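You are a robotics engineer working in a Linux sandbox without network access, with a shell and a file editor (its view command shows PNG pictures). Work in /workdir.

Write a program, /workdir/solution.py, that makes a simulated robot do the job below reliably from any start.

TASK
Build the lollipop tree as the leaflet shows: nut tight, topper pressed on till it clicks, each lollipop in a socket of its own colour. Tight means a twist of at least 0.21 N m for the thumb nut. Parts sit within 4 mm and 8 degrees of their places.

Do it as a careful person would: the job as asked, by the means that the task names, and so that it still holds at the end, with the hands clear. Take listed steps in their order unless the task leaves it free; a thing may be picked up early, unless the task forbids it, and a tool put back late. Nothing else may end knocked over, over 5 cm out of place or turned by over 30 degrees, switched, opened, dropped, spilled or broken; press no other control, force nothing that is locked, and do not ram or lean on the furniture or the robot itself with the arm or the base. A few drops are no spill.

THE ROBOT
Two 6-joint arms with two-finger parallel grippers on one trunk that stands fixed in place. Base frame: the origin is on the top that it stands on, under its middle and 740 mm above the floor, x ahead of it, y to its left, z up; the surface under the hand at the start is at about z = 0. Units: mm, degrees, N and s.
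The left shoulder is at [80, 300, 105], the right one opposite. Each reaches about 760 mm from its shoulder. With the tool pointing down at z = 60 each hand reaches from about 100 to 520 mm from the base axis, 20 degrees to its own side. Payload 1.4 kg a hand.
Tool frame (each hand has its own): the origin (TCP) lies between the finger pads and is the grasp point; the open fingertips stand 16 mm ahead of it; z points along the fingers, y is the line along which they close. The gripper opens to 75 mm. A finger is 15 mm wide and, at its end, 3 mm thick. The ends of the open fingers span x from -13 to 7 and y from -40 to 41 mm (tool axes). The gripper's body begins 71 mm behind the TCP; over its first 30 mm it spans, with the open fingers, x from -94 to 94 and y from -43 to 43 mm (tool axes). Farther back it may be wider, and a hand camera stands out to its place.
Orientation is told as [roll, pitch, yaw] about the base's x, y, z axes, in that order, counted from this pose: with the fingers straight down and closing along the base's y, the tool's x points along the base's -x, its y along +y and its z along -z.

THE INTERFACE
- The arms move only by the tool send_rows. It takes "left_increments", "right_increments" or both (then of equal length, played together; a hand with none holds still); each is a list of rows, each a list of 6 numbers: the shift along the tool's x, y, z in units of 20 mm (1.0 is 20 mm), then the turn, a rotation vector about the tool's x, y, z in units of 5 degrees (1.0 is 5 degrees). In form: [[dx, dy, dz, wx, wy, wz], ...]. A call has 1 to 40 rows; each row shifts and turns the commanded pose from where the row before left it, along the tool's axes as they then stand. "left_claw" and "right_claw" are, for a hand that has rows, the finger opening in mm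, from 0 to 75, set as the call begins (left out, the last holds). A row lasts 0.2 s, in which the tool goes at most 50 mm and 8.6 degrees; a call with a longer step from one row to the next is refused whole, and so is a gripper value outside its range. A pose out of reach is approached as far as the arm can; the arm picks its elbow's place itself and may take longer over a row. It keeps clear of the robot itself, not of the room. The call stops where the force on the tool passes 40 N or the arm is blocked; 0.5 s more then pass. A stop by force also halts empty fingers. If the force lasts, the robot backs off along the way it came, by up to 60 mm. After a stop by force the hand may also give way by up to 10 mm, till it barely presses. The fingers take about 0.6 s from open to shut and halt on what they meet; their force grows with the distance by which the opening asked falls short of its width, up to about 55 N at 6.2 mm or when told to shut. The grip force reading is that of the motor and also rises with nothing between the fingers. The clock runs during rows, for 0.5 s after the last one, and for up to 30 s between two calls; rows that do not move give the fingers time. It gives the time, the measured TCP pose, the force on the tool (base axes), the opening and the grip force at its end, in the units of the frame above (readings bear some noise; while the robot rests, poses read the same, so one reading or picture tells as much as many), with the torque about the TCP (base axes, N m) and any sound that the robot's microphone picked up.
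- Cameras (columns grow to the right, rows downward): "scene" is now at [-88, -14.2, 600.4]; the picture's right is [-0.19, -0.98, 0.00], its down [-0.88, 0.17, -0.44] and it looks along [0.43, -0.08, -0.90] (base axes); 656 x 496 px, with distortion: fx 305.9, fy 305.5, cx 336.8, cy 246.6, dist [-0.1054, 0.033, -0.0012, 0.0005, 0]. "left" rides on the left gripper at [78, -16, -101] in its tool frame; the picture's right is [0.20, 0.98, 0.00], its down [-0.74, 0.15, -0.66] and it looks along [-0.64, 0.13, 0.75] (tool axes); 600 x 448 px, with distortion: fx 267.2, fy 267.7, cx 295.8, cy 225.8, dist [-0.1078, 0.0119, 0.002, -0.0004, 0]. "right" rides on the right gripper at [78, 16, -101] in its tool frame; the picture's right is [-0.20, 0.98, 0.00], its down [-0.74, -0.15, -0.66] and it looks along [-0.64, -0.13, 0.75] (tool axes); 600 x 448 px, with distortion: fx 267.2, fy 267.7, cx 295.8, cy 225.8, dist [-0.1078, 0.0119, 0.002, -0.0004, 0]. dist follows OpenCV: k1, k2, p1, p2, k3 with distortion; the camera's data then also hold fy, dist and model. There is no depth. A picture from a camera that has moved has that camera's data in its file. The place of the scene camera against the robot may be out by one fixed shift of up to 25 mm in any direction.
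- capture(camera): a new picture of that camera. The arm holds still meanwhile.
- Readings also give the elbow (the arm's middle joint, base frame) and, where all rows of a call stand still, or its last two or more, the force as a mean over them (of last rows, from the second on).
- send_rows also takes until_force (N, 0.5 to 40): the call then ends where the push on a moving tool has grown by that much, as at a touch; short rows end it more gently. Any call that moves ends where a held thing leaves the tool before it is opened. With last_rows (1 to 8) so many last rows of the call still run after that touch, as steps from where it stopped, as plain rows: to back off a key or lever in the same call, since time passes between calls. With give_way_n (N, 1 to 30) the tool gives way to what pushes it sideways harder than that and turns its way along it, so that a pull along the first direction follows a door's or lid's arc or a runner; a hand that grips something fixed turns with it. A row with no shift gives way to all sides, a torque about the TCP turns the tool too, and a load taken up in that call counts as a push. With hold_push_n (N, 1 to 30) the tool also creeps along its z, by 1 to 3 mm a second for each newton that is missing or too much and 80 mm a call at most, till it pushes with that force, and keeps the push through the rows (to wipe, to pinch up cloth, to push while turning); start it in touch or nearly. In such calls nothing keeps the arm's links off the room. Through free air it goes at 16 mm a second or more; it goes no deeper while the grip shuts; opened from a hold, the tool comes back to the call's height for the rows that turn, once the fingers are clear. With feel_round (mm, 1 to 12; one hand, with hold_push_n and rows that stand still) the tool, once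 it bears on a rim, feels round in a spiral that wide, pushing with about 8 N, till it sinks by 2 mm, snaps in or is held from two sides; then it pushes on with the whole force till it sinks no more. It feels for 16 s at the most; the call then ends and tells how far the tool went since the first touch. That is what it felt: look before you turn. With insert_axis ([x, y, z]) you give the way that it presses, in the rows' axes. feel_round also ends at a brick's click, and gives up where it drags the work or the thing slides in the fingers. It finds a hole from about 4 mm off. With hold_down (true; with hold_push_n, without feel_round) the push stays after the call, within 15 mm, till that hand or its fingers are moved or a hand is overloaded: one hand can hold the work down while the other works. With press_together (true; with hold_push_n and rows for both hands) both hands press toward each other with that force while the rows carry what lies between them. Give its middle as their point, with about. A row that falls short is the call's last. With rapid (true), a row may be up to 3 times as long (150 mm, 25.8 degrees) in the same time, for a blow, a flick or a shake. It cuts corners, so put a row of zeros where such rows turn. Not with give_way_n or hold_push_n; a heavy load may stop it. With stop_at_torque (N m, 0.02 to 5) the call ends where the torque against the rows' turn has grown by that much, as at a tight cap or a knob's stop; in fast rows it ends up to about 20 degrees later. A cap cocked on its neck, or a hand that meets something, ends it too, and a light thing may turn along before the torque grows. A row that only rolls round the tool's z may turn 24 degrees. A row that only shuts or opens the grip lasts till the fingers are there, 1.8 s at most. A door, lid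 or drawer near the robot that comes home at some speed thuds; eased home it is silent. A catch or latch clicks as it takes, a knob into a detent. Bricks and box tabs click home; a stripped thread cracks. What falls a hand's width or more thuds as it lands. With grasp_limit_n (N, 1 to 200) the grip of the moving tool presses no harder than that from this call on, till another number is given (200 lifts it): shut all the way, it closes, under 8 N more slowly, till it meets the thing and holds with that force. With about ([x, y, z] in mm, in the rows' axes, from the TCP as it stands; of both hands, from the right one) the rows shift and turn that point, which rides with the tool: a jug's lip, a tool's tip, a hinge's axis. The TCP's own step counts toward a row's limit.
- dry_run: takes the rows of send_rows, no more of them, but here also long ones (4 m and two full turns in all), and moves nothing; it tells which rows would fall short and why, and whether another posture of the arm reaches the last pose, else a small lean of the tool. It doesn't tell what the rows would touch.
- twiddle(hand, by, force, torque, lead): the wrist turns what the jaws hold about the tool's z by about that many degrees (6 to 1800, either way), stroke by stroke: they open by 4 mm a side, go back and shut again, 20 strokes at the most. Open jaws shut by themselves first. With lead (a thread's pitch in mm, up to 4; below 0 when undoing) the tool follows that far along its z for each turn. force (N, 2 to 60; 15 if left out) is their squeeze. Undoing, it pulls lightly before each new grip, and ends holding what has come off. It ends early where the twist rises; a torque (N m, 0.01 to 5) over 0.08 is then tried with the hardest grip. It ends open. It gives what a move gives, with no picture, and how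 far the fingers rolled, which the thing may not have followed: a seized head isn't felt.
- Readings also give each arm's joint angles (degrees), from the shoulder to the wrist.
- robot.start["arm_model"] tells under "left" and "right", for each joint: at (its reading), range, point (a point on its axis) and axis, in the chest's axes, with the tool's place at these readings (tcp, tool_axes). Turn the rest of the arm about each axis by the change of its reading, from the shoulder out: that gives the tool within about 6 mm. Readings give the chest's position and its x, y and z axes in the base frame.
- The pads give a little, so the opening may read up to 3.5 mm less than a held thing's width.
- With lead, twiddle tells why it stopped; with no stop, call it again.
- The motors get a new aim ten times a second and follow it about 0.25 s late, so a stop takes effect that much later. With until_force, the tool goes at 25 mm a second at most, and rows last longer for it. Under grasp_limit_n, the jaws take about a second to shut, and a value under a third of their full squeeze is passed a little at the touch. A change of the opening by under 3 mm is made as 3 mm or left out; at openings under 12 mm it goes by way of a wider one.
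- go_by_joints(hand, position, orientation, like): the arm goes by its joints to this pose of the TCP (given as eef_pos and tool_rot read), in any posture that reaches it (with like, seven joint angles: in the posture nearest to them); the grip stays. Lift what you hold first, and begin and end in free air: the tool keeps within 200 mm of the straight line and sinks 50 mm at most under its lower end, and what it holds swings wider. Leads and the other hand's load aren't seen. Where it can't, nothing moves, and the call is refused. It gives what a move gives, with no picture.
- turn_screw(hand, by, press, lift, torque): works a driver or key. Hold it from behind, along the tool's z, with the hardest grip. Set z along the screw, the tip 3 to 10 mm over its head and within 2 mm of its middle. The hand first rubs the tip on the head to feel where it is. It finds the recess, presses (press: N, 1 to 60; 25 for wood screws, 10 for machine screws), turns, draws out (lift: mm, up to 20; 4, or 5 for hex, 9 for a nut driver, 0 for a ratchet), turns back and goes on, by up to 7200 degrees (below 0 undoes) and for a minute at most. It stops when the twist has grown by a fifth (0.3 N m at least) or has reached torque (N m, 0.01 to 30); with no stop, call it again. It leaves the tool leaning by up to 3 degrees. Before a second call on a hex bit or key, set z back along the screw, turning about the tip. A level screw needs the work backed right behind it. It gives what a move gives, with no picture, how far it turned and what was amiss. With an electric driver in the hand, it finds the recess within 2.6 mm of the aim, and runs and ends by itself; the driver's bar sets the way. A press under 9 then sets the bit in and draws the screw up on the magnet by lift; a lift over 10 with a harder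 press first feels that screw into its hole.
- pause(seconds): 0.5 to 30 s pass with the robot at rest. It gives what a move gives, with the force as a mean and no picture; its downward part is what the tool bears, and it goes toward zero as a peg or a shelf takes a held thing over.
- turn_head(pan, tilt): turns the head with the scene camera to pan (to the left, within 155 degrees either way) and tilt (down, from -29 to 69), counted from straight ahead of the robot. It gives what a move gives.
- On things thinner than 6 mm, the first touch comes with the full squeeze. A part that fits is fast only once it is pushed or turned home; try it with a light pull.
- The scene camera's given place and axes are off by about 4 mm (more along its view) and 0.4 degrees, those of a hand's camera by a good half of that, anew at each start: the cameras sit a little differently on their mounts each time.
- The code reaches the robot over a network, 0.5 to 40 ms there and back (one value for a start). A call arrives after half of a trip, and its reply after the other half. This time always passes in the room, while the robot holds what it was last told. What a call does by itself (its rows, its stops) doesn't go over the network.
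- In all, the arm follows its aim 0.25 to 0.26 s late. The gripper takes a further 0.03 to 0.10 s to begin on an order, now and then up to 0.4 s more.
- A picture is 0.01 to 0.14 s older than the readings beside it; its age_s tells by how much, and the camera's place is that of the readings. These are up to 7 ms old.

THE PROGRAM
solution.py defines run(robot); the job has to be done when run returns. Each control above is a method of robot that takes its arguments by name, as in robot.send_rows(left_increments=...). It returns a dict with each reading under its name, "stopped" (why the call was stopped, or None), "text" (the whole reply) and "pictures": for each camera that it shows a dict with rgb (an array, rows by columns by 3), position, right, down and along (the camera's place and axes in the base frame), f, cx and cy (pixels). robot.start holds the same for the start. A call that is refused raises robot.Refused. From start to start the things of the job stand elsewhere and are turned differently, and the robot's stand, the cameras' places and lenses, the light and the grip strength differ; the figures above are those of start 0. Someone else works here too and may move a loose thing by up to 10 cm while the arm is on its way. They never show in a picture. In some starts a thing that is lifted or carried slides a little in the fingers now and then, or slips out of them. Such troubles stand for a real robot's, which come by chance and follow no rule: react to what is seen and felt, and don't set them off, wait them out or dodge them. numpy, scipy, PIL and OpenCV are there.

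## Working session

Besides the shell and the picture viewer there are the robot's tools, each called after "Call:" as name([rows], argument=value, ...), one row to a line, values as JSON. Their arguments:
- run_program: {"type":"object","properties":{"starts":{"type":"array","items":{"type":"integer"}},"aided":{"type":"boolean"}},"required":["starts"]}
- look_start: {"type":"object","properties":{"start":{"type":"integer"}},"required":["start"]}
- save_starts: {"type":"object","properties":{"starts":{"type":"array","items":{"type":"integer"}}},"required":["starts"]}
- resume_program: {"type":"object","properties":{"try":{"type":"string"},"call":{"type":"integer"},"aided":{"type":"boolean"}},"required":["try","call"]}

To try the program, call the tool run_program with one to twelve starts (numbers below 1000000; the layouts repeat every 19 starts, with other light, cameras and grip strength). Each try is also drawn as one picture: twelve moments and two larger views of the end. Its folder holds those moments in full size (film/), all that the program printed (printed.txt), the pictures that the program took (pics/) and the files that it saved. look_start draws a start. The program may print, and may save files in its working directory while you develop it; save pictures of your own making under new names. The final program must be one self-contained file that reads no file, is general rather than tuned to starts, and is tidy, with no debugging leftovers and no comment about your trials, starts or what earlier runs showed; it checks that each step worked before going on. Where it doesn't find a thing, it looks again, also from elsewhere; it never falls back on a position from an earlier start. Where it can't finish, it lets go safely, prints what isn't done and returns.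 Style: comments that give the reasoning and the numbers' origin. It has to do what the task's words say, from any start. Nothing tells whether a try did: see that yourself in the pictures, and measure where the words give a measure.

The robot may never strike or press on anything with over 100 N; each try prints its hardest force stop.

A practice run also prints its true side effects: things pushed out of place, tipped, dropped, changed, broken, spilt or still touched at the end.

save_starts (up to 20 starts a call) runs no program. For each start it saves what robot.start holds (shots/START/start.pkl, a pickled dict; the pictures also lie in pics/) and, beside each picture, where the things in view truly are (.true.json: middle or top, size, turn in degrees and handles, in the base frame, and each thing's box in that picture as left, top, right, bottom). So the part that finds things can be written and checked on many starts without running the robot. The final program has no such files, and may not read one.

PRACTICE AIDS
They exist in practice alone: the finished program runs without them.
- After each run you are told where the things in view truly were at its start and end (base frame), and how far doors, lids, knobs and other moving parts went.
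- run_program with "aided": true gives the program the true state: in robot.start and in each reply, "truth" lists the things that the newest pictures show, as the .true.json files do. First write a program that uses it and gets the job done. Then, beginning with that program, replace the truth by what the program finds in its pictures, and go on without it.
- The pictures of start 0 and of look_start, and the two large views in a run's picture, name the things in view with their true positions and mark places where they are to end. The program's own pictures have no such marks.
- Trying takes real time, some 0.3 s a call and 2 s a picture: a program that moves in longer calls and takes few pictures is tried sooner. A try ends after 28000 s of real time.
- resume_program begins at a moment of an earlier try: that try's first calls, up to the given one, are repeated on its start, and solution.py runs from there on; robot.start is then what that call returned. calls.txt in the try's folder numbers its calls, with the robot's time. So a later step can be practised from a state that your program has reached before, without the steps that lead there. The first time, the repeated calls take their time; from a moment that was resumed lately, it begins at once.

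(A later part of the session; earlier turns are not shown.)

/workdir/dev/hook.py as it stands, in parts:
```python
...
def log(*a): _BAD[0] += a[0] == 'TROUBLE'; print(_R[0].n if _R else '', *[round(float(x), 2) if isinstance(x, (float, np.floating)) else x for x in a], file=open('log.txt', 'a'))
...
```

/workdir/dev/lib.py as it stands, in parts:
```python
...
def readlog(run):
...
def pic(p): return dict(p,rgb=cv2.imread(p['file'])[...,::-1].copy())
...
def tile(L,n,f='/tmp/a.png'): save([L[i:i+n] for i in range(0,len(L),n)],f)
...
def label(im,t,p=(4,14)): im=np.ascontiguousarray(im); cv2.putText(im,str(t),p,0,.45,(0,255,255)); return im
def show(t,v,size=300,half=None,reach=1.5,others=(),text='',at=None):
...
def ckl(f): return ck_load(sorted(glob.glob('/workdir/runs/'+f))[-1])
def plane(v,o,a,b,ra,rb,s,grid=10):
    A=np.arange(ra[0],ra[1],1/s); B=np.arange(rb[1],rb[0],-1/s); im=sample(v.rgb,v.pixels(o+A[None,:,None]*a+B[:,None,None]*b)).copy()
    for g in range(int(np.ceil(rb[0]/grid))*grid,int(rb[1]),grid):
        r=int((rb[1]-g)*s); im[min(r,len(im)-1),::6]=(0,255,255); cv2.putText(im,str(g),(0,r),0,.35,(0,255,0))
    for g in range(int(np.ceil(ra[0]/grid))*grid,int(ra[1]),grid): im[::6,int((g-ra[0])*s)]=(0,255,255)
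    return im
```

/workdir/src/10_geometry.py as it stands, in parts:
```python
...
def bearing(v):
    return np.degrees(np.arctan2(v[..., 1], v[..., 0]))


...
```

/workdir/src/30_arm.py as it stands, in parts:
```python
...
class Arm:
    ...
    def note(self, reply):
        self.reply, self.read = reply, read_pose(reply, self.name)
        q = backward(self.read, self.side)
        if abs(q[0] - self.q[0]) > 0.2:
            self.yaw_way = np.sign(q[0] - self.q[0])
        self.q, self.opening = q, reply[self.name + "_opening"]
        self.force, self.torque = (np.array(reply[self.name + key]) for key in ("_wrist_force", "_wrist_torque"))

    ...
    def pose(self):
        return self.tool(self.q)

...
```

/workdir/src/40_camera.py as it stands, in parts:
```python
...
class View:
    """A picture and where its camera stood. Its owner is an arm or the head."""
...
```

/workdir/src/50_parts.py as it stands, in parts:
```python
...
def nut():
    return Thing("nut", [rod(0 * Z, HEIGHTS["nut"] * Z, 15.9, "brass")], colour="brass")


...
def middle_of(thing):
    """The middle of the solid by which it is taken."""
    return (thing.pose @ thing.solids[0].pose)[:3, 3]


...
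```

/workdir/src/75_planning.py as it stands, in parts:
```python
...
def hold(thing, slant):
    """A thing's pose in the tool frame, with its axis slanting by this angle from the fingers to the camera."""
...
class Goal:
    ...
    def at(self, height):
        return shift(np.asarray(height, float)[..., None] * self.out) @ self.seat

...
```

```bash
cd /workdir; cat > /tmp/t.py <<'E'
exec(open('/workdir/dev/lib.py').read())
L=readlog('030_start1')
for i,(n,kw,r) in enumerate(L):
    if r.get('pictures') and 170<i<340:
        for t in r.get('truth') or []:
            if 'nut' in t['name']: print(i,list(r['pictures']),{k:v for k,v in t.items() if k not in('box','boxes')})
E
python /tmp/t.py | cut -c1-250 | head -50
```

```text
173 ['right'] {'name': 'thumb nut', 'centre': [123.0, -206.0, 7.0], 'size': [33.0, 33.0, 14.0], 'yaw': 41.0, 'tilt': 0, 'foot_top_z': [0.0, 14.0]}
217 ['scene'] {'name': 'thumb nut', 'centre': [311.0, -176.0, 167.0], 'size': [33.0, 33.0, 14.0], 'yaw': 165.0, 'tilt': 167, 'foot_top_z': [155.0, 179.0]}
228 ['right'] {'name': 'thumb nut', 'centre': [313.0, -178.0, 171.0], 'size': [33.0, 33.0, 14.0], 'yaw': 173.0, 'tilt': 178, 'foot_top_z': [164.0, 179.0]}
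230 ['scene'] {'name': 'thumb nut', 'centre': [313.0, -178.0, 171.0], 'size': [33.0, 33.0, 14.0], 'yaw': 173.0, 'tilt': 178, 'foot_top_z': [164.0, 179.0]}
256 ['right'] {'name': 'thumb nut', 'centre': [200.0, -25.0, 64.0], 'size': [33.0, 33.0, 14.0], 'yaw': 172.0, 'tilt': 180, 'foot_top_z': [57.0, 71.0]}
258 ['right'] {'name': 'thumb nut', 'centre': [303.0, -169.0, 168.0], 'size': [33.0, 33.0, 14.0], 'yaw': -102.0, 'tilt': 180, 'foot_top_z': [160.0, 175.0]}
260 ['scene'] {'name': 'thumb nut', 'centre': [303.0, -169.0, 168.0], 'size': [33.0, 33.0, 14.0], 'yaw': -102.0, 'tilt': 180, 'foot_top_z': [160.0, 175.0]}
270 ['right'] {'name': 'thumb nut', 'centre': [306.0, -175.0, 175.0], 'size': [33.0, 33.0, 14.0], 'yaw': -113.0, 'tilt': 177, 'foot_top_z': [167.0, 183.0]}
272 ['scene'] {'name': 'thumb nut', 'centre': [306.0, -175.0, 175.0], 'size': [33.0, 33.0, 14.0], 'yaw': -113.0, 'tilt': 177, 'foot_top_z': [167.0, 183.0]}
283 ['right'] {'name': 'thumb nut', 'centre': [305.0, -174.0, 177.0], 'size': [33.0, 33.0, 14.0], 'yaw': -114.0, 'tilt': 173, 'foot_top_z': [167.0, 186.0]}
285 ['scene'] {'name': 'thumb nut', 'centre': [305.0, -174.0, 177.0], 'size': [33.0, 33.0, 14.0], 'yaw': -114.0, 'tilt': 173, 'foot_top_z': [167.0, 186.0]}
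305 ['left'] {'name': 'thumb nut', 'centre': [224.0, -4.0, 7.0], 'size': [33.0, 33.0, 14.0], 'yaw': -117.0, 'tilt': 180, 'foot_top_z': [0.0, 14.0]}
308 ['right'] {'name': 'thumb nut', 'centre': [224.0, -4.0, 7.0], 'size': [33.0, 33.0, 14.0], 'yaw': -117.0, 'tilt': 180, 'foot_top_z': [0.0, 14.0]}
310 ['right'] {'name': 'thumb nut', 'centre': [224.0, -4.0, 7.0], 'size': [33.0, 33.0, 14.0], 'yaw': -117.0, 'tilt': 180, 'foot_top_z': [0.0, 14.0]}
320 ['right'] {'name': 'thumb nut', 'centre': [304.0, -169.0, 168.0], 'size': [33.0, 33.0, 14.0], 'yaw': -10.0, 'tilt': 179, 'foot_top_z': [161.0, 175.0]}
322 ['scene'] {'name': 'thumb nut', 'centre': [304.0, -169.0, 168.0], 'size': [33.0, 33.0, 14.0], 'yaw': -10.0, 'tilt': 179, 'foot_top_z': [161.0, 175.0]}
330 ['right'] {'name': 'thumb nut', 'centre': [306.0, -173.0, 174.0], 'size': [33.0, 33.0, 14.0], 'yaw': -10.0, 'tilt': 176, 'foot_top_z': [166.0, 183.0]}
332 ['scene'] {'name': 'thumb nut', 'centre': [306.0, -173.0, 174.0], 'size': [33.0, 33.0, 14.0], 'yaw': -10.0, 'tilt': 176, 'foot_top_z': [166.0, 183.0]}
```

```bash
cd /workdir; cat > /tmp/t.py <<'E'
exec(open('/workdir/dev/lib.py').read())
L=readlog('030_start1')
ims=[]
for i in (176,184,206,213,215,228,249,256):
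    p=pic(L[i][2]['pictures']['right']); im=p['rgb']
    ims.append(label(cv2.resize(im[130:330,180:420],None,fx=2,fy=2,interpolation=cv2.INTER_CUBIC),i))
tile(ims,4)
E
python /tmp/t.py
```

```text
(no output)
```

View /tmp/a.png

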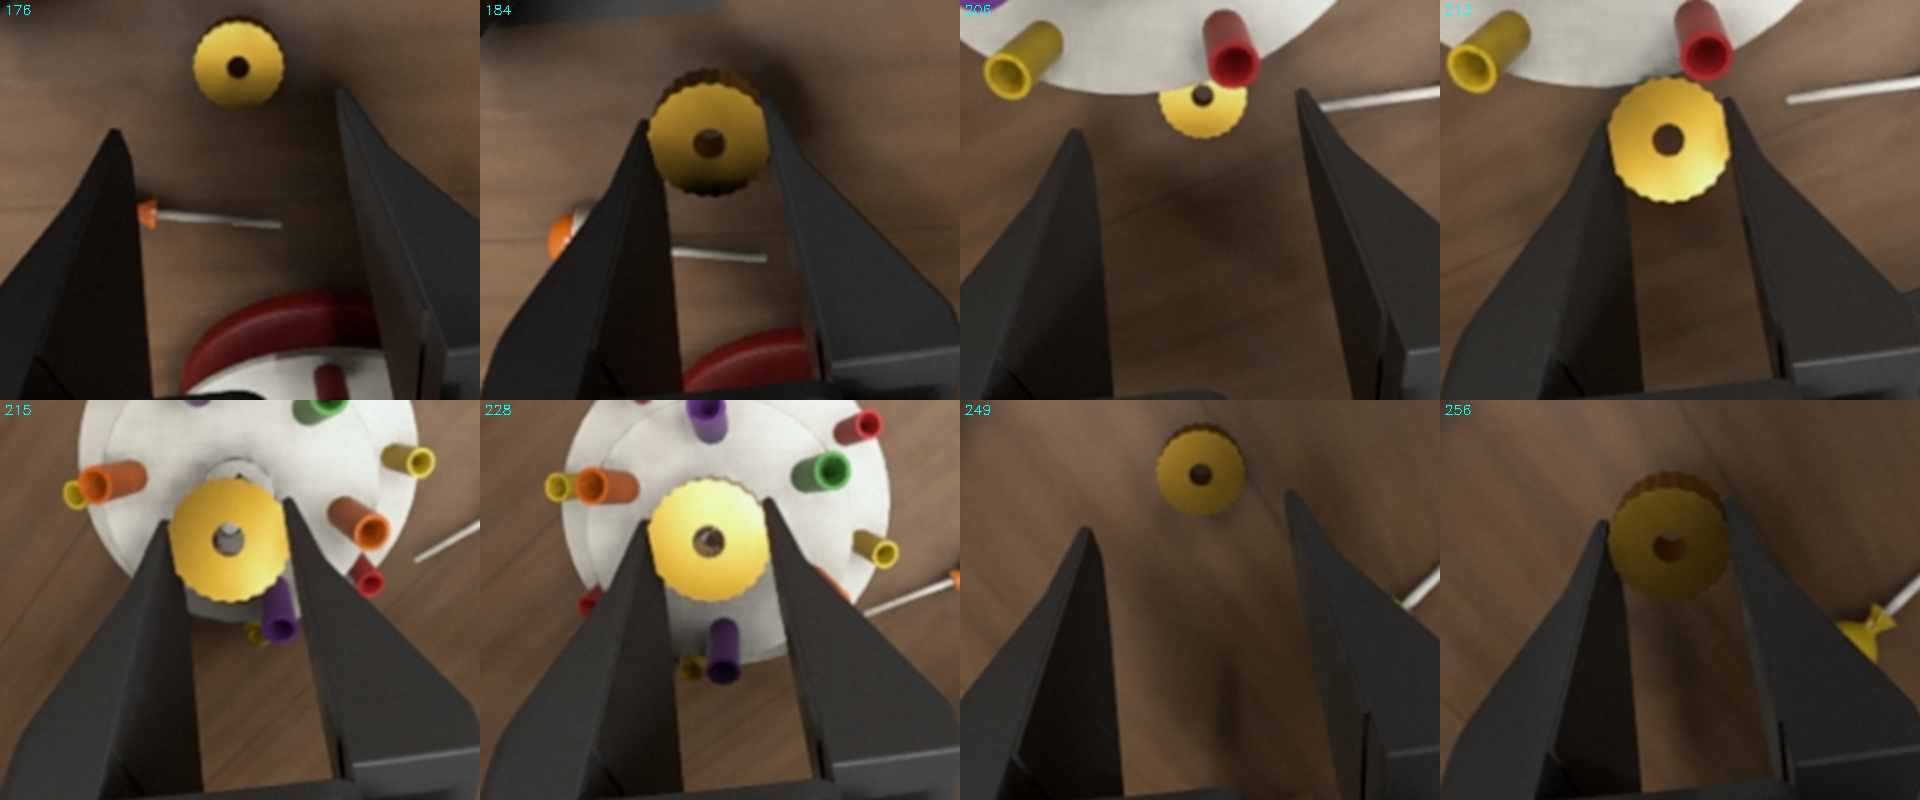

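```bash
cd /workdir; for k in 3 9 2 4 6 7 8; do echo == $k; awk '/smalltier.pkl/{f=1} f{print} /_nut.pkl/{exit}' runs/030_start$k/log.txt | grep -v "tier\|tree" | cut -c1-150 | head -44; done
```

```text
== 3
186 seen nut 0.69 [ 1.2 -0.3  0.1]
192 shut 29.6 49.6 [-0.2  1.3  1.6 -0.3  0.3 -0.1] [ 1.9 -1.6  0.9]
194 held 0.95 [-2.8  0.3 -0.1] [ 0.4 -0.7  0. ] 29.6
194 bring nut left 19.65 0.0 166.98
198 held 0.56 [-1.9 -0.4  2.5] [ 0.8 -3.4  1.1] 29.6
198 guide 308 0.84 [ 0.3 -0.1  0.1]
203 lower 15.52 0 [ 0.6 -0.3  4.1 -0.5 -0.3  0. ] [ 1.8 -0.8  2.7]
204 lower 15.52 1.5 [ 0.7 -1.5  4.  -1.1  0.1 -0.2] [ 2.  -0.8  1.1]
205 lower 15.52 4 [ 1.3 -2.2  4.2 -1.3 -0.3 -0.2] [ 0.2 -0.3  2.1]
206 bring nut left 20.0 0.0 163.49
210 held 0.53 [-1.5  0.4  1.6] [ 0.3 -1.7  0.2] 29.6
210 guide 306 0.83 [ 0.  -0.3  0. ]
215 lower 15.52 0 [-0.4 -0.1  2.3 -0.2 -0.2  0.1] [ 2.5 -0.5  2.3]
216 lower 0.0 0 [-1.4 -1.3 17.4 -2.3 -1.  -0.2] [-0.5  1.3  7.6]
217 lower 0.0 1.5 [-2.6 -3.7 17.7 -3.1 -0.4 -0.1] [-0.4  1.4  5. ]
218 lower 0.0 4 [-2.6 -4.6 17.9 -3.3 -0.6 -0.3] [-1.1  2.3  5.5]
219 bring nut left 20.0 0.0 161.75
224 held 0.58 [-2.8  1.2  0.5] [ 0.3 -4.9 -0. ] 29.6
224 guide 287 0.82 [ 1.3  0.4 -1. ]
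229 lower 15.52 0 [ 0.3  0.4  1.2 -0.1  0.1  0.1] [-0.1 -0.9  0.5]
230 lower 0.0 0 [ 0.5 -2.  16.4 -1.2  1.5  0.3] [-2.3 -0.4  6.7]
231 lower 0.0 1.5 [-0.2 -2.5 16.5 -1.9  2.3  0.2] [-2.5  1.6  6.2]
232 lower 0.0 4 [-0.9 -2.4 16.9 -1.9  2.3 -0.1] [-0.9 -1.3  6.6]
233 TROUBLE the nut doesn't go onto the post ['fit', 'slip_on']
238 laid [186.2 -31.1   0. ]
251 seen nut 0.91 [ 0.8  1.8 -0.1]
257 shut 31.6 50.1 [ 0.7 -0.4 -0.2 -0.   0.2  0.2] [-0.3 -0.6  0. ]
259 held 0.93 [-0.1  0.4  0.9] [-0.8 -3.  -0.7] 31.6
259 bring nut right 20.0 0.0 164.72
264 held 0.41 [-0.6  0.4  0.4] [ 0.4 -0.6  0.1] 31.6
264 guide 307 0.84 [ 0.2 -0.5  0.1]
269 lower 15.52 0 [-0.3 -0.2  6.4  0.7  0.3  0.2] [1.7 0.  1.1]
270 lower 15.52 1.5 [ 1.1 -0.8  4.2  0.7  0.1 -0.1] [-1.7 -0.8 -1.8]
271 lower 15.52 4 [ 0.7 -0.3  3.4  0.3 -0.1 -0.3] [-0.2 -0.3 -0.5]
272 lower 0.0 0 [ 0.9  0.1  2.3 -0.1 -0.3 -0.3] [0.2 0.5 0.1]
276 sits nut 59 0.58 [ 0.5 -0.4 -1.3 -0.  -0.   0.2]
276 ck_276_nut.pkl clock 515 real 938
== 9
182 seen nut 0.91 [-1. -1. -0.]
188 shut 31.5 57.4 [ 1.  -0.2  0.4  0.1  0.  -0. ] [1.2 1.  0.1]
190 held 0.87 [0.  0.2 1.5] [ 0.5 -2.5 -0.2] 31.5
190 bring nut left 20.0 0.0 165.47
196 held 0.57 [-2.1 -0.2  0.6] [-0.5  1.1 -0.3] 31.5
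196 guide 306 0.81 [0.2 0.  0.2]
201 lower 15.5 0 [ 0.4  0.6  5.6  1.  -0.2 -0. ] [0.2 0.2 2.3]
202 lower 15.5 1.5 [ 3.2  0.6  5.8  0.8 -1.3 -0.4] [1.6 0.2 3.6]
203 lower 15.5 4 [ 2.5  0.7  5.8  1.  -1.4 -0.4] [0.  0.2 1.5]
204 bring nut left 20.0 0.0 166.61
209 held 0.52 [-1.7  1.2  2.9] [-0.1 -2.7 -0.3] 31.5
209 guide 293 0.88 [ 0.5  1.2 -0.1]
214 lower 15.5 0 [ 0.2 -1.   2.7  0.1  0.   0. ] [ 0.3 -0.2  1.1]
215 lower 0.0 0 [ 1.1 -0.6 17.7 -1.6 -1.6 -0.3] [-3.2 -1.4  8.5]
216 lower 0.0 1.5 [ 4.1 -1.7 18.2 -2.  -3.  -0.4] [-1.5  0.7  6.3]
217 lower 0.0 4 [ 4.9 -1.7 18.1 -1.8 -2.8 -0.1] [-1.6  1.3  7. ]
218 bring nut left 20.0 0.0 163.9
224 held 0.56 [-4.4  0.2  2.1] [-1.  -3.5 -0.7] 31.5
224 guide 297 0.82 [0.1 0.3 0.2]
229 lower 15.5 0 [-0.8 -0.9 -0.1 -0.3 -0.1  0.1] [1.3 0.6 0.1]
230 lower 0.0 0 [ 0.6 -0.5 14.7  1.2 -1.2  0.2] [-1.8  2.9  7. ]
231 lower 0.0 1.5 [ 2.5  0.2 15.   1.2 -1.6  0. ] [-1.   2.7  6.8]
232 lower 0.0 4 [ 3.1  0.8 15.1  1.8 -1.9  0. ] [0.3 1.2 7.7]
233 TROUBLE the nut doesn't go onto the post ['fit', 'slip_on']
239 laid [197.3 -15.8   0. ]
252 seen nut 0.91 [ 4.1  2.3 -0.1]
258 shut 31.5 58.0 [-0.5 -0.1  0.2  0.2 -0.  -0.2] [ 0.4 -1.3 -0.5]
260 held 0.93 [-1.1  1.1  0.6] [ 1.1 -1.8  0.1] 31.5
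260 bring nut left 20.0 0.0 166.25
264 held 0.58 [-2.7 -1.   2.5] [-0.  -1.8 -0.2] 31.5
264 guide 301 0.78 [ 0.8 -0.9  1.1]
268 lower 15.5 0 [-1.3  0.3  3.9 -0.2  0.2 -0.1] [ 1.7 -0.1  2.5]
269 lower 15.5 1.5 [-3.2  1.5  4.1  0.1  1.4  0. ] [1.  0.5 1.8]
270 lower 15.5 4 [-3.6 -0.3  4.  -0.1  1.1 -0.2] [0.  0.2 0.9]
271 bring nut left 20.0 0.0 164.5
275 held 0.57 [-2.7  0.2  2.4] [-0.2 -5.1  0. ] 31.5
275 guide 309 0.78 [0.9 0.3 1. ]
280 lower 15.5 0 [-0.5 -0.8  1.6  0.1  0.1  0.3] [ 0.1  0.6 -1. ]
281 lower 0.0 0 [-1.6  0.1 16.2 -0.7  1.6  0.3] [0.1 3.6 9.8]
282 lower 0.0 1.5 [-5.   2.5 17.   0.1  3.3 -0.1] [-0.8  2.7  6.6]
283 lower 0.0 4 [-5.5  2.4 17.   0.5  3.1 -0.3] [0.5 1.  5.7]
284 bring nut left 20.0 0.0 159.45
288 held 0.73 [-2.2  0.5  0.2] [-1.6 -8.1 -1.9] 31.5
288 guide 298 0.79 [0.8 0.1 0.9]
== 2
199 seen nut 0.88 [-0.1 -0.1  0.7]
204 shut 31.5 52.0 [-0.5  0.1 -0.8  0.2  0.1  0.1] [ 3.6 -4.8  0.3]
206 held 0.78 [-1.9  0.1  1.9] [-0.2 -0.1 -0.3] 31.5
206 bring nut left 20.0 0.0 167.79
212 held 0.54 [-2.6 -0.5  0.6] [ 0.4 -1.5  0.1] 31.5
212 guide 285 0.87 [-0.2 -0.3 -0.4]
216 lower 15.49 0 [ 0.2 -0.6  2.5  0.4  0.1  0.1] [0.9 0.6 0. ]
217 lower 0.0 0 [ 0.6 -1.6 -0.   0.2  0.1  0.1] [ 0.5 -0.5 -0.3]
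221 sits nut 58 0.66 [ 0.1 -0.7 -3.3 -0.3 -0.1  0.3]
221 ck_221_nut.pkl clock 428 real 893
== 4
206 seen nut 0.7 [ 0.4 -0.7  0. ]
212 shut 31.6 55.1 [ 0.2 -0.5  0.5  0.   0.3  0.2] [1.9 0.1 0.5]
214 held 0.84 [-2.7 -0.5  1.7] [-0.5 -2.4 -0.7] 31.6
214 bring nut right 20.0 0.0 165.26
219 held 0.55 [-2.1 -0.2  2.3] [-0.4 -2.3  0. ] 31.6
219 guide 299 0.84 [ 0.1 -1.4 -0. ]
224 lower 15.51 0 [ 0.2 -0.1  3.7  0.6 -0.5  0.4] [-1.8  1.6  2.8]
225 lower 15.51 1.5 [-0.3  1.5 -0.4  0.9  0.4 -0.4] [1.1 0.7 0. ]
226 lower 0.0 0 [ 0.   0.5 -0.2  0.7  0.6 -0.1] [-0.2  0.4 -0.1]
230 sits nut 60 0.72 [ 0.1  1.1 -4.2  0.3 -0.1 -0.3]
240 sits nut 191 0.84 [ 0.4 -0.4 -1.7  0.7  0.3  2.8]
240 ck_240_nut.pkl clock 463 real 916
== 6
187 seen nut 0.89 [-0.7 -0.1 -0. ]
191 shut 31.3 55.2 [ 0.4  0.2  1.9 -0.5  0.3  0.2] [-0.4  0.9  0. ]
193 held 0.95 [-1.3 -0.3  1.8] [-0.  -1.1 -0.3] 31.3
193 bring nut left 20.0 0.0 166.6
198 held 0.49 [-0.7 -0.  -0.4] [ 0.3  0.1 -0.3] 31.3
198 guide 293 0.89 [-0.1  1.   0. ]
203 lower 15.5 0 [-0.5  0.3  5.2  0.6 -0.4  0.2] [-0.2 -1.4  3.1]
204 lower 15.5 1.5 [ 0.7 -0.5 -0.5  0.  -0.7  0.1] [ 0.3  0.3 -0.9]
205 lower 0.0 0 [ 0.6 -0.8  0.2 -0.2 -0.6  0.2] [ 0.3  0.4 -0.2]
209 sits nut 60 0.65 [ 1.7 -0.6 -4.1  0.1 -0.2 -0.3]
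218 sits nut 199 0.85 [ 0.3  0.4 -1.7 -0.3  0.3 -0.5]
218 ck_218_nut.pkl clock 414 real 882
== 7
187 seen nut 0.93 [0.1 1.7 0. ]
193 shut 31.0 55.7 [-0.1 -0.2 -0.3 -0.1  0.1 -0.1] [-0.3 -0.2  0.2]
195 held 0.55 [-2.5 -0.8  1. ] [ 0.8 -1.1  0.5] 31.0
195 bring nut left 20.0 0.0 166.71
200 held 0.27 [-1.1  0.7  0.2] [ 0.5 -1.7  0.3] 31.0
200 guide 289 0.87 [ 0.3  0.1 -0. ]
205 lower 15.47 0 [-0.5 -0.   1.8  0.2  0.1  0.2] [ 1.  -1.  -0.2]
206 lower 0.0 0 [0.  0.  1.4 0.1 0.1 0.2] [ 0.4 -0.5  0.1]
210 sits nut 61 0.59 [ 0.2  0.  -1.9  0.  -0.1 -0.2]
210 ck_210_nut.pkl clock 386 real 791
== 8
181 seen nut 0.91 [ 0.1 -2.   0. ]
187 shut 31.4 58.5 [-0.5 -1.1 -0.4  0.3 -0.  -0.3] [-0.2 -1.1  0.4]
189 held 0.53 [-0.4 -0.2  1. ] [-0.4  0.3  0.1] 31.4
189 bring nut left 20.0 0.0 168.34
193 held 0.39 [-0.2  0.1  0.3] [ 0.5 -0.4  0.1] 31.4
193 guide 291 0.87 [-0.4 -0.  -0.6]
198 lower 15.49 0 [-0.4  0.7 -1.3  0.5  0.1  0. ] [ 0.1 -0.3 -0.8]
199 lower 0.0 0 [-0.5  0.  -1.   0.5  0.2  0.2] [-0.4 -0.3  1. ]
203 sits nut 63 0.63 [-0.8 -0.4 -1.8 -0.2 -0.1 -0.1]
203 ck_203_nut.pkl clock 360 real 809
```

```bash
cd /workdir; cat > /tmp/t.py <<'E'
exec(open('/workdir/dev/lib.py').read())
rows=[]
for k,calls in ((3,(194,196,208,222)),(9,(190,194,207,222)),(4,(214,217)),(2,(206,210)),(1,(256,258))):
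    L=readlog(f'030_start{k}'); w=ckl(f'030_start{k}/ck_*_survey.pkl')
    for i in calls:
        c=list(L[i][2]['pictures'])[0]; arm=w.arms[c=='right']
        for j in range(i-12,i+1):
            if 'left_eef_pos' in L[j][2]: arm.note(L[j][2])
        v=View(pic(L[i][2]['pictures'][c]),arm)
        t=[t for t in L[i][2].get('truth',[]) if 'nut' in t['name']]
        n=nut().at(arm.pose@hold(nut(),167))
        print(k,i,c,t and (t[0]['centre'],t[0]['tilt']),middle_of(n))
        rows.append(show(n,v,380,28,0,text=(k,i)))
tile(rows,5)
E
python /tmp/t.py
```

```text
3 194 left [] [435.76  89.96  64.51]
3 196 left [] [304.21  25.95 166.36]
3 208 left ([313.0, 24.0, 175.0], 5) [304.56  21.75 172.6 ]
3 222 left [] [306.97  24.07 175.98]
9 190 left [] [302.15 -96.34  65.36]
9 194 left [] [310.09 131.42 168.5 ]
9 207 left [] [315.53 130.86 171.87]
9 222 left [] [314.06 128.61 175.11]
4 214 right ([472.0, -72.0, 68.0], 0) [467.28 -76.72  67.14]
4 217 right ([310.0, -173.0, 167.0], 2) [ 306.06 -179.66  167.42]
2 206 left [] [430.37 -52.35  67.88]
2 210 left [] [304.93 123.27 172.16]
1 256 right ([200.0, -25.0, 64.0], 180) [194.58 -29.25  63.96]
1 258 right ([303.0, -169.0, 168.0], 180) [ 296.13 -173.17  167.03]
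```

View /tmp/a.png

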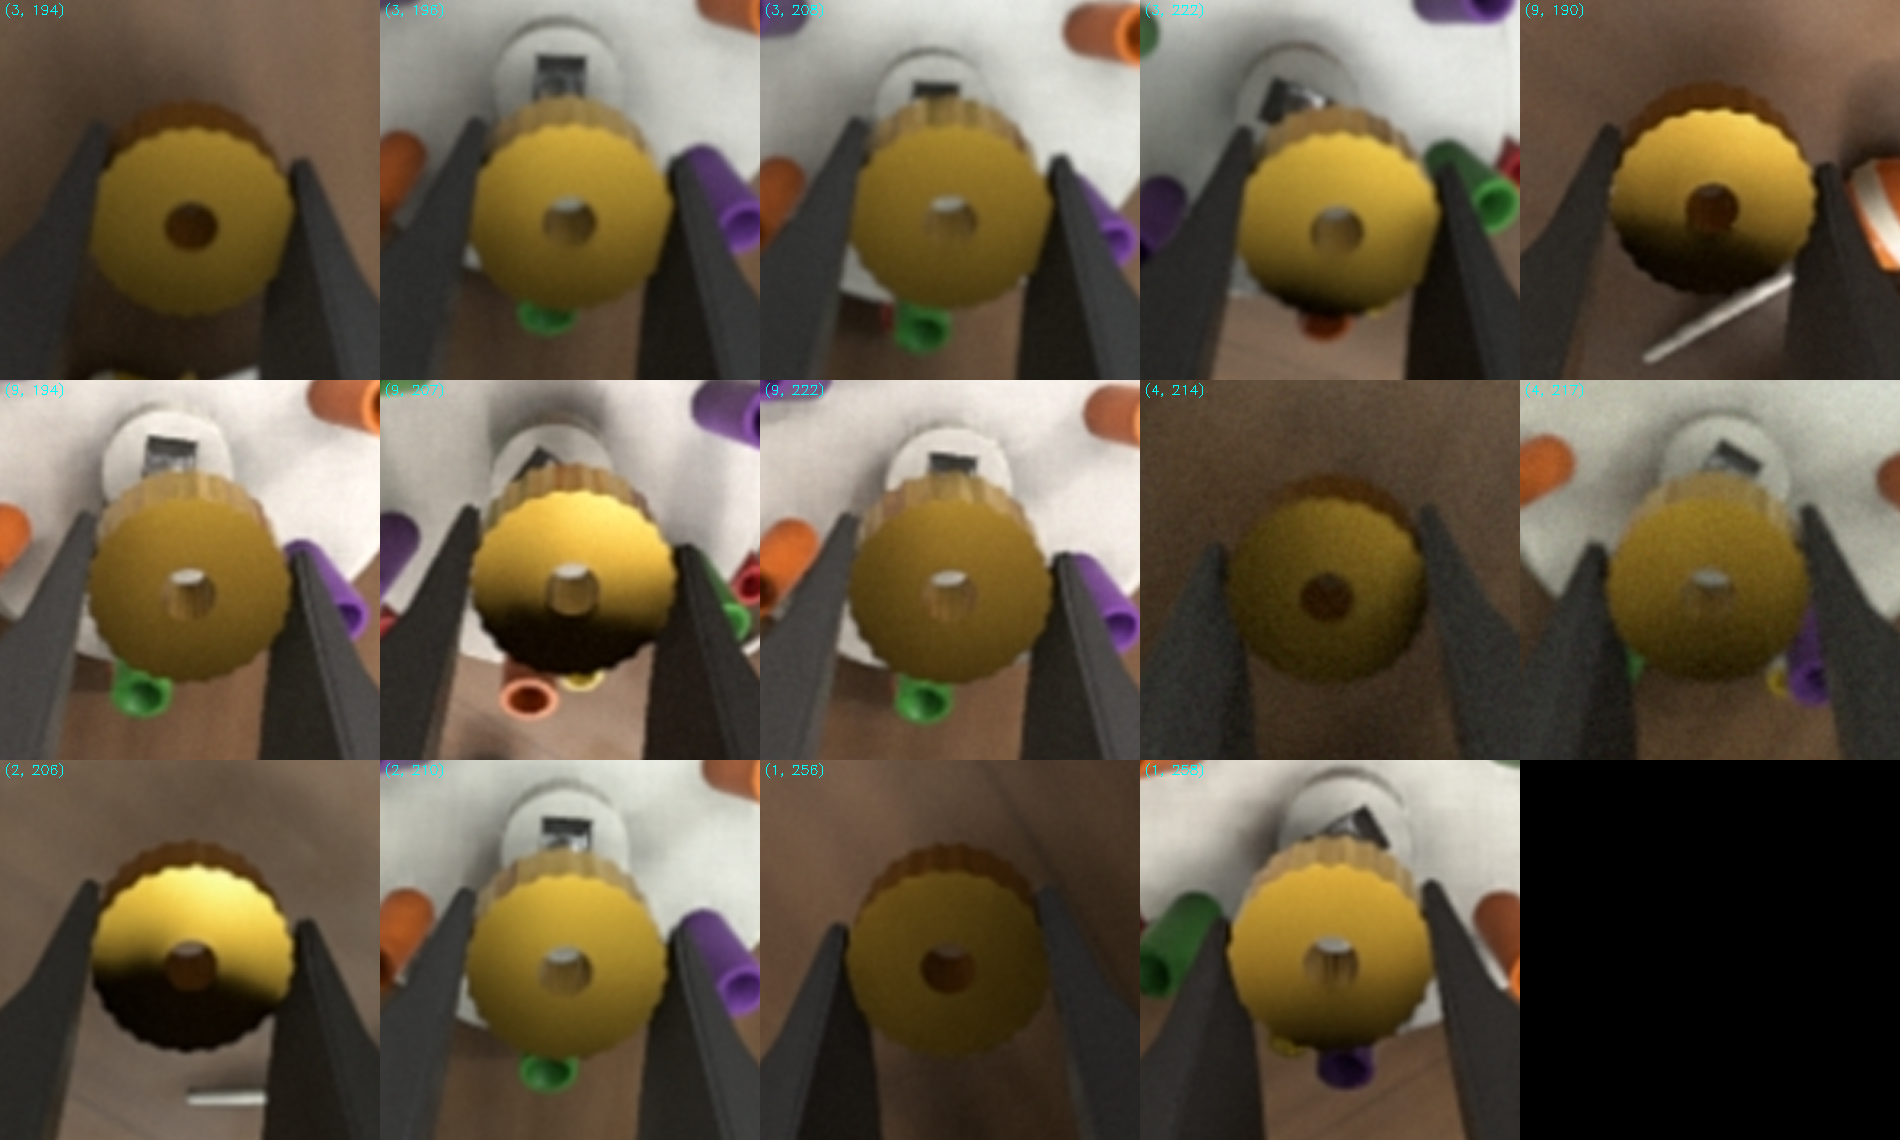

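```bash
cd /workdir; cut -c1-170 runs/030_start5/log.txt | head -75; echo; tail -n +1 runs/030_start10/log.txt | cut -c1-170 | head -30
```

```text
60 ck_60_survey.pkl clock 103 real 368
69 post [ 307.7 -174.9   -0. ] 89.9 [ 0.2 -0.4  1.4 -2.7]
72 seen short sleeve 0.83 [-0.  -0.4  0. ]
75 shut 27.5 57.9 [ 0.2  0.1  0.6 -0.1 -0.1 -0.1] [ 0.6 -0.5  1. ]
77 held 0.91 [0.3 0.5 0.3] [ 0.4 -0.1  0.2] 27.5
77 bring short sleeve right 15.75 0.0 154.0
82 held 0.27 [-1.1  0.8 -0.8] [1.  2.1 0.7] 27.5
82 guide 126 0.83 [ 0.7  0.1 -0.1]
87 lower 121.51 0 [-0.2 -1.3  2.3 -0.2 -0.  -0. ] [ 0.3 -0.2  0.6]
88 lower 83.01 0 [ 0.3  0.2  4.1 -0.   0.  -0.1] [-0.2 -0.5  0.9]
89 lower 83.01 1.5 [ 0.1  0.5 -0.3  0.2  0.1 -0.4] [ 0.1 -0.1  1. ]
90 lower 0.0 0 [-0.8  0.7  3.7  0.   0.3 -0.5] [-0.2  0.9  0.9]
91 lower 0.0 1.5 [ 0.1  0.3  1.4 -0.1 -0.1 -0.7] [0.7 1.3 0.2]
95 ck_95_shortsleeve.pkl clock 204 real 514
98 seen large tier 0.81 [ 0.4 -0.2 -0. ]
104 shut 27.1 58.1 [-0.8 -0.2  0.8 -0.1 -0.   0. ] [-0.7  0.4  0. ]
106 held 0.67 [ 0.3  0.8 -0.5] [-0.   0.1 -0.1] 27.1
106 bring large tier right 14.56 0.0 160.13
111 held 0.63 [ 0.3 -0.9 -0.1] [0.5 0.  0.2] 27.1
111 guide 84 0.49 [ 0.4 -1.  -0. ]
116 lower 99.51 0 [ 0.3 -0.2  2.2 -0.2 -0.4 -0.1] [ 0.2  0.1 -0.7]
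117 lower 61.01 0 [-0.7 -1.  13.6 -1.  -0.6 -0.2] [-0.8  2.4  6.4]
118 lower 61.01 1.5 [-0.8 -3.1 13.6 -2.2 -0.4 -0.2] [-0.9 -0.2  4.1]
119 lower 61.01 4 [-0.8 -4.4 13.6 -2.2 -0.3 -0.4] [0.3 1.4 4.2]
120 bring large tier right 14.78 0.0 160.16
124 held 0.67 [-0.2  0.1 -0.1] [-0.  -0.2 -0.1] 27.1
124 guide 95 0.43 [ 0.5 -0.8 -0. ]
129 lower 99.51 0 [ 0.6 -0.2 -0.   0.   0.  -0.1] [0.6 0.8 0.2]
130 lower 61.01 0 [-0.5 -1.  13.5 -1.3  0.2  0.5] [-1.2  3.5  8.8]
131 lower 61.01 1.5 [-0.7 -3.1 13.2 -2.4  0.   0.1] [-1.7  2.2  6.1]
132 lower 61.01 4 [-0.6 -4.7 13.4 -2.4  0.4 -0. ] [-1.2  1.7  6.7]
133 bring large tier right 14.82 0.0 159.99
137 held 0.65 [ 0.2 -0.4  0.1] [-0.  -0.1  0.2] 27.1
137 guide 95 0.43 [ 0.5 -0.7 -0. ]
142 lower 99.51 0 [-1.1  0.4 -0.2 -0.1  0.2  0.1] [ 0.   0.4 -0.7]
143 lower 61.01 0 [-1.  -1.1 13.3 -1.9 -0.3  0.7] [-1.9  2.8  6.6]
144 lower 61.01 1.5 [-0.7 -3.1 13.4 -2.7  0.1  0.5] [-1.2  2.8  6.4]
145 lower 61.01 4 [ 0.4 -4.4 13.6 -2.7  0.3  0.5] [-1.1  1.5  5.1]
146 TROUBLE the large tier doesn't go onto the post ['fit', 'slip_on']
153 laid [231.   18.6   0. ]
163 tree 0.72 [ 0.3  0.5 -0.8  0.1 -0.2  0.7]
173 post [ 308.1 -174.7   -0. ] 90.14 [ 4.  -2.6  2.3  5.4]
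177 seen large tier 0.79 [0.9 0.  0.2]
182 shut 27.1 57.5 [-0.2 -0.5  0.4 -0.1  0.2  0.3] [ 0.9 -0.3  0.4]
184 held 0.68 [ 0.7 -0.2 -0.7] [ 0.4 -0.2  0.2] 27.1
184 bring large tier right 15.04 0.0 159.63
189 held 0.67 [-0.1  0.2 -0.4] [0.  0.1 0. ] 27.1
189 guide 87 0.45 [ 0.2 -0.9 -0. ]
194 lower 99.51 0 [ 0.5 -0.8  1.7 -0.2 -0.   0.1] [ 0.   0.1 -1.1]
195 lower 61.01 0 [-0.9 -1.4 13.5 -1.4  0.4  0.3] [-2.1  3.1  7.5]
196 lower 61.01 1.5 [-0.8 -3.7 13.9 -2.3 -0.1  0.1] [-2.5  0.6  5.7]
197 lower 61.01 4 [-1.  -4.9 14.1 -2.6 -0.1  0.2] [-3.   0.2  5.1]
198 bring large tier right 14.87 0.0 159.75
202 held 0.68 [-0.1 -0.2  0.3] [-0.  -0.1 -0. ] 27.1
202 guide 95 0.43 [ 0.2 -1.1 -0. ]
204 lower 99.51 0 [ 0.5 -0.1  0.4  0.1 -0.1 -0.2] [0.5 1.  0.2]
205 lower 61.01 0 [-0.8 -1.3 13.2 -1.3 -0.5 -0.1] [-1.8  2.5  6.5]
206 lower 61.01 1.5 [-1.  -3.5 13.6 -1.9 -0.2  0.2] [-2.5  1.2  6.6]
207 lower 61.01 4 [-0.8 -5.  13.5 -2.5 -0.5  0.1] [-1.8  1.1  5.6]
208 bring large tier right 14.91 0.0 159.64
212 held 0.67 [-0.1  0.1 -0. ] [ 0.  -0.   0.1] 27.1
212 guide 96 0.44 [ 0.2 -1.  -0. ]
217 lower 99.51 0 [-0.5 -0.9 -0.4 -0.2  0.2  0. ] [ 1.1  0.4 -0.4]
218 lower 61.01 0 [-0.8 -2.7 13.5 -1.9 -0.1  0.3] [-2.4  3.2  7.4]
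219 lower 61.01 1.5 [-1.  -4.8 13.7 -2.7  0.3  0.4] [-1.2  3.   6. ]
220 lower 61.01 4 [-0.9 -5.2 13.6 -2.8  0.2  0.4] [-1.9  3.6  7.1]
221 TROUBLE the large tier doesn't go onto the post ['fit', 'slip_on']
229 laid [241.4  37.6   0. ]
239 tree 0.82 [ 0.2  0.3 -0.7  0.1  0.1 -0.7]
249 post [ 307.9 -174.8   -0. ] 88.88 [1.4 1.9 1.8 3. ]
253 seen large tier 0.81 [0.4 0.1 0.1]
259 shut 26.8 58.3 [-0.2  0.2  0.6 -0.1  0.3 -0.1] [ 0.3 -0.5 -0.1]
261 held 0.68 [ 0.5  0.4 -1. ] [ 0.5 -0.3  0.2] 26.8
261 bring large tier right 14.89 0.0 159.4
265 held 0.75 [-2.5 -0.2  2.9] [ 0.  -2.2 -1.3] 26.8

60 ck_60_survey.pkl clock 106 real 374
69 post [304.3 127.3   0. ] 88.46 [4.4 4.5 4.7 4. ]
73 seen short sleeve 0.8 [-0.5  0.2 -0. ]
76 shut 27.5 50.2 [ 0.1  0.   0.9 -0.3  0.  -0.2] [0.4 1.6 1.6]
78 held 0.92 [-0.1  0.8  0.9] [-0.3 -1.3 -0.5] 27.5
78 bring short sleeve left 17.41 0.0 152.61
79 TROUBLE the short sleeve slipped out of the fingers ['fit', 'slip_on', 'bring', 'reach', 'travel', 'go', 'sweep', 'play']
88 tree 0.82 [-0.6  0.7 -0.8  0.   0.   0.6]
98 post [302.8 127.6   0. ] 89.02 [-0.5  3.2 -1.7 -1.4]
108 seen short sleeve 0.49 [-1.2 -0.9 -0.1]
114 shut 21.4 50.0 [ 0.2 -0.5  0.4  0.2  0.2  0.1] [0.2 0.1 0.4]
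165 seen short sleeve 0.35 [-0.3 -1.5 -0.1]
165 lost ['short sleeve']
173 seen short sleeve 0.32 [-0.3  1.4 -0.1]
173 lost ['short sleeve']
220 seen short sleeve 0.28 [-0.5 -1.7 -0.2]
220 lost ['short sleeve']
228 seen short sleeve 0.42 [-0.8  1.3  0. ]
234 shut 21.8 49.9 [-0.7  0.3 -0.6  0.  -0.2  0.1] [0.3 0.1 0.4]
245 seen short sleeve 0.51 [-0.9 -1.5 -0. ]
251 shut 21.4 49.4 [ 1.8 -3.2 -0.8  0.5  0.2  0.3] [1.9 0.6 0. ]
262 seen short sleeve 0.37 [-0.9  1.3  0.1]
262 lost ['short sleeve']
270 seen short sleeve 0.31 [ 1.1 -1.1 -0.3]
270 lost ['short sleeve']
276 TROUBLE the short sleeve couldn't be found or taken ['fit', 'slip_on', 'fetch']
285 tree 0.79 [-0.7 -0.1 -0.4  0.3  0.   0.1]
295 post [303.1 127.4   0. ] 91.09 [-2.1 -1.1 -1.7 -2.2]
298 seen short sleeve 0.58 [-0.1 -0.6 -0.1]
303 shut 21.4 50.1 [ 1.1 -0.3 -0.4 -0.2  0.3  0.1] [-0.8 -0.1  1.2]
```

```bash
cd /workdir; cat > /tmp/t.py <<'E'
exec(open('/workdir/dev/lib.py').read())
rows=[]
for k in range(1,11):
    L=readlog(f'030_start{k}'); w=ckl(f'030_start{k}/ck_*_survey.pkl')
    T={}
    for n,kw,r in L[:61]:
        for t in r.get('truth') or []: T[t['name']]=t
    big=[t for t in w.things if t.kind=='large tier'][0]
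    print(k,[(n,t.get('yaw')) for n,t in T.items() if 'tier' in n or 'base' in n],[(t.kind,round(bearing(t.pose[:3,0]))) for t in w.things if 'tier' in t.kind])
    for l in open(f'/workdir/runs/030_start{k}/log.txt'):
        if 'seen large' in l:
            i=int(l.split()[0]); break
    else: continue
    c=list(L[i][2]['pictures'])[0]; arm=w.arms[c=='right']
    for j in range(i-12,i+1):
        if 'left_eef_pos' in L[j][2]: arm.note(L[j][2])
    v=View(pic(L[i][2]['pictures'][c]),arm)
    im=plane(v,big.place+15.5*Z,big.pose[:3,0],big.pose[:3,1],(-30,30),(-30,30),6,100)
    rows.append(label(im,k))
tile(rows,5)
E
python /tmp/t.py
```

```text
1 [('large tier', -90.0), ('small tier', -2.0)] [('large tier', -91), ('small tier', -3)]
2 [('large tier', -89.0), ('small tier', 105.0)] [('large tier', -89), ('small tier', -75)]
3 [('large tier', -87.0), ('small tier', -166.0)] [('large tier', -87), ('small tier', 15)]
4 [('large tier', 93.0), ('small tier', -88.0)] [('large tier', -87), ('small tier', -88)]
5 [('large tier', 179.0), ('small tier', 35.0)] [('large tier', -90), ('small tier', 35)]
6 [('large tier', -86.0), ('small tier', -70.0)] [('large tier', -85), ('small tier', -68)]
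7 [('large tier', 174.0), ('small tier', -10.0)] [('large tier', -5), ('small tier', -9)]
8 [('large tier', -88.0), ('small tier', -89.0)] [('large tier', -87), ('small tier', -89)]
9 [('large tier', -78.0), ('small tier', 9.0)] [('large tier', -77), ('small tier', 10)]
10 [('large tier', -91.0), ('small tier', 173.0)] [('large tier', -91), ('small tier', -7)]
```

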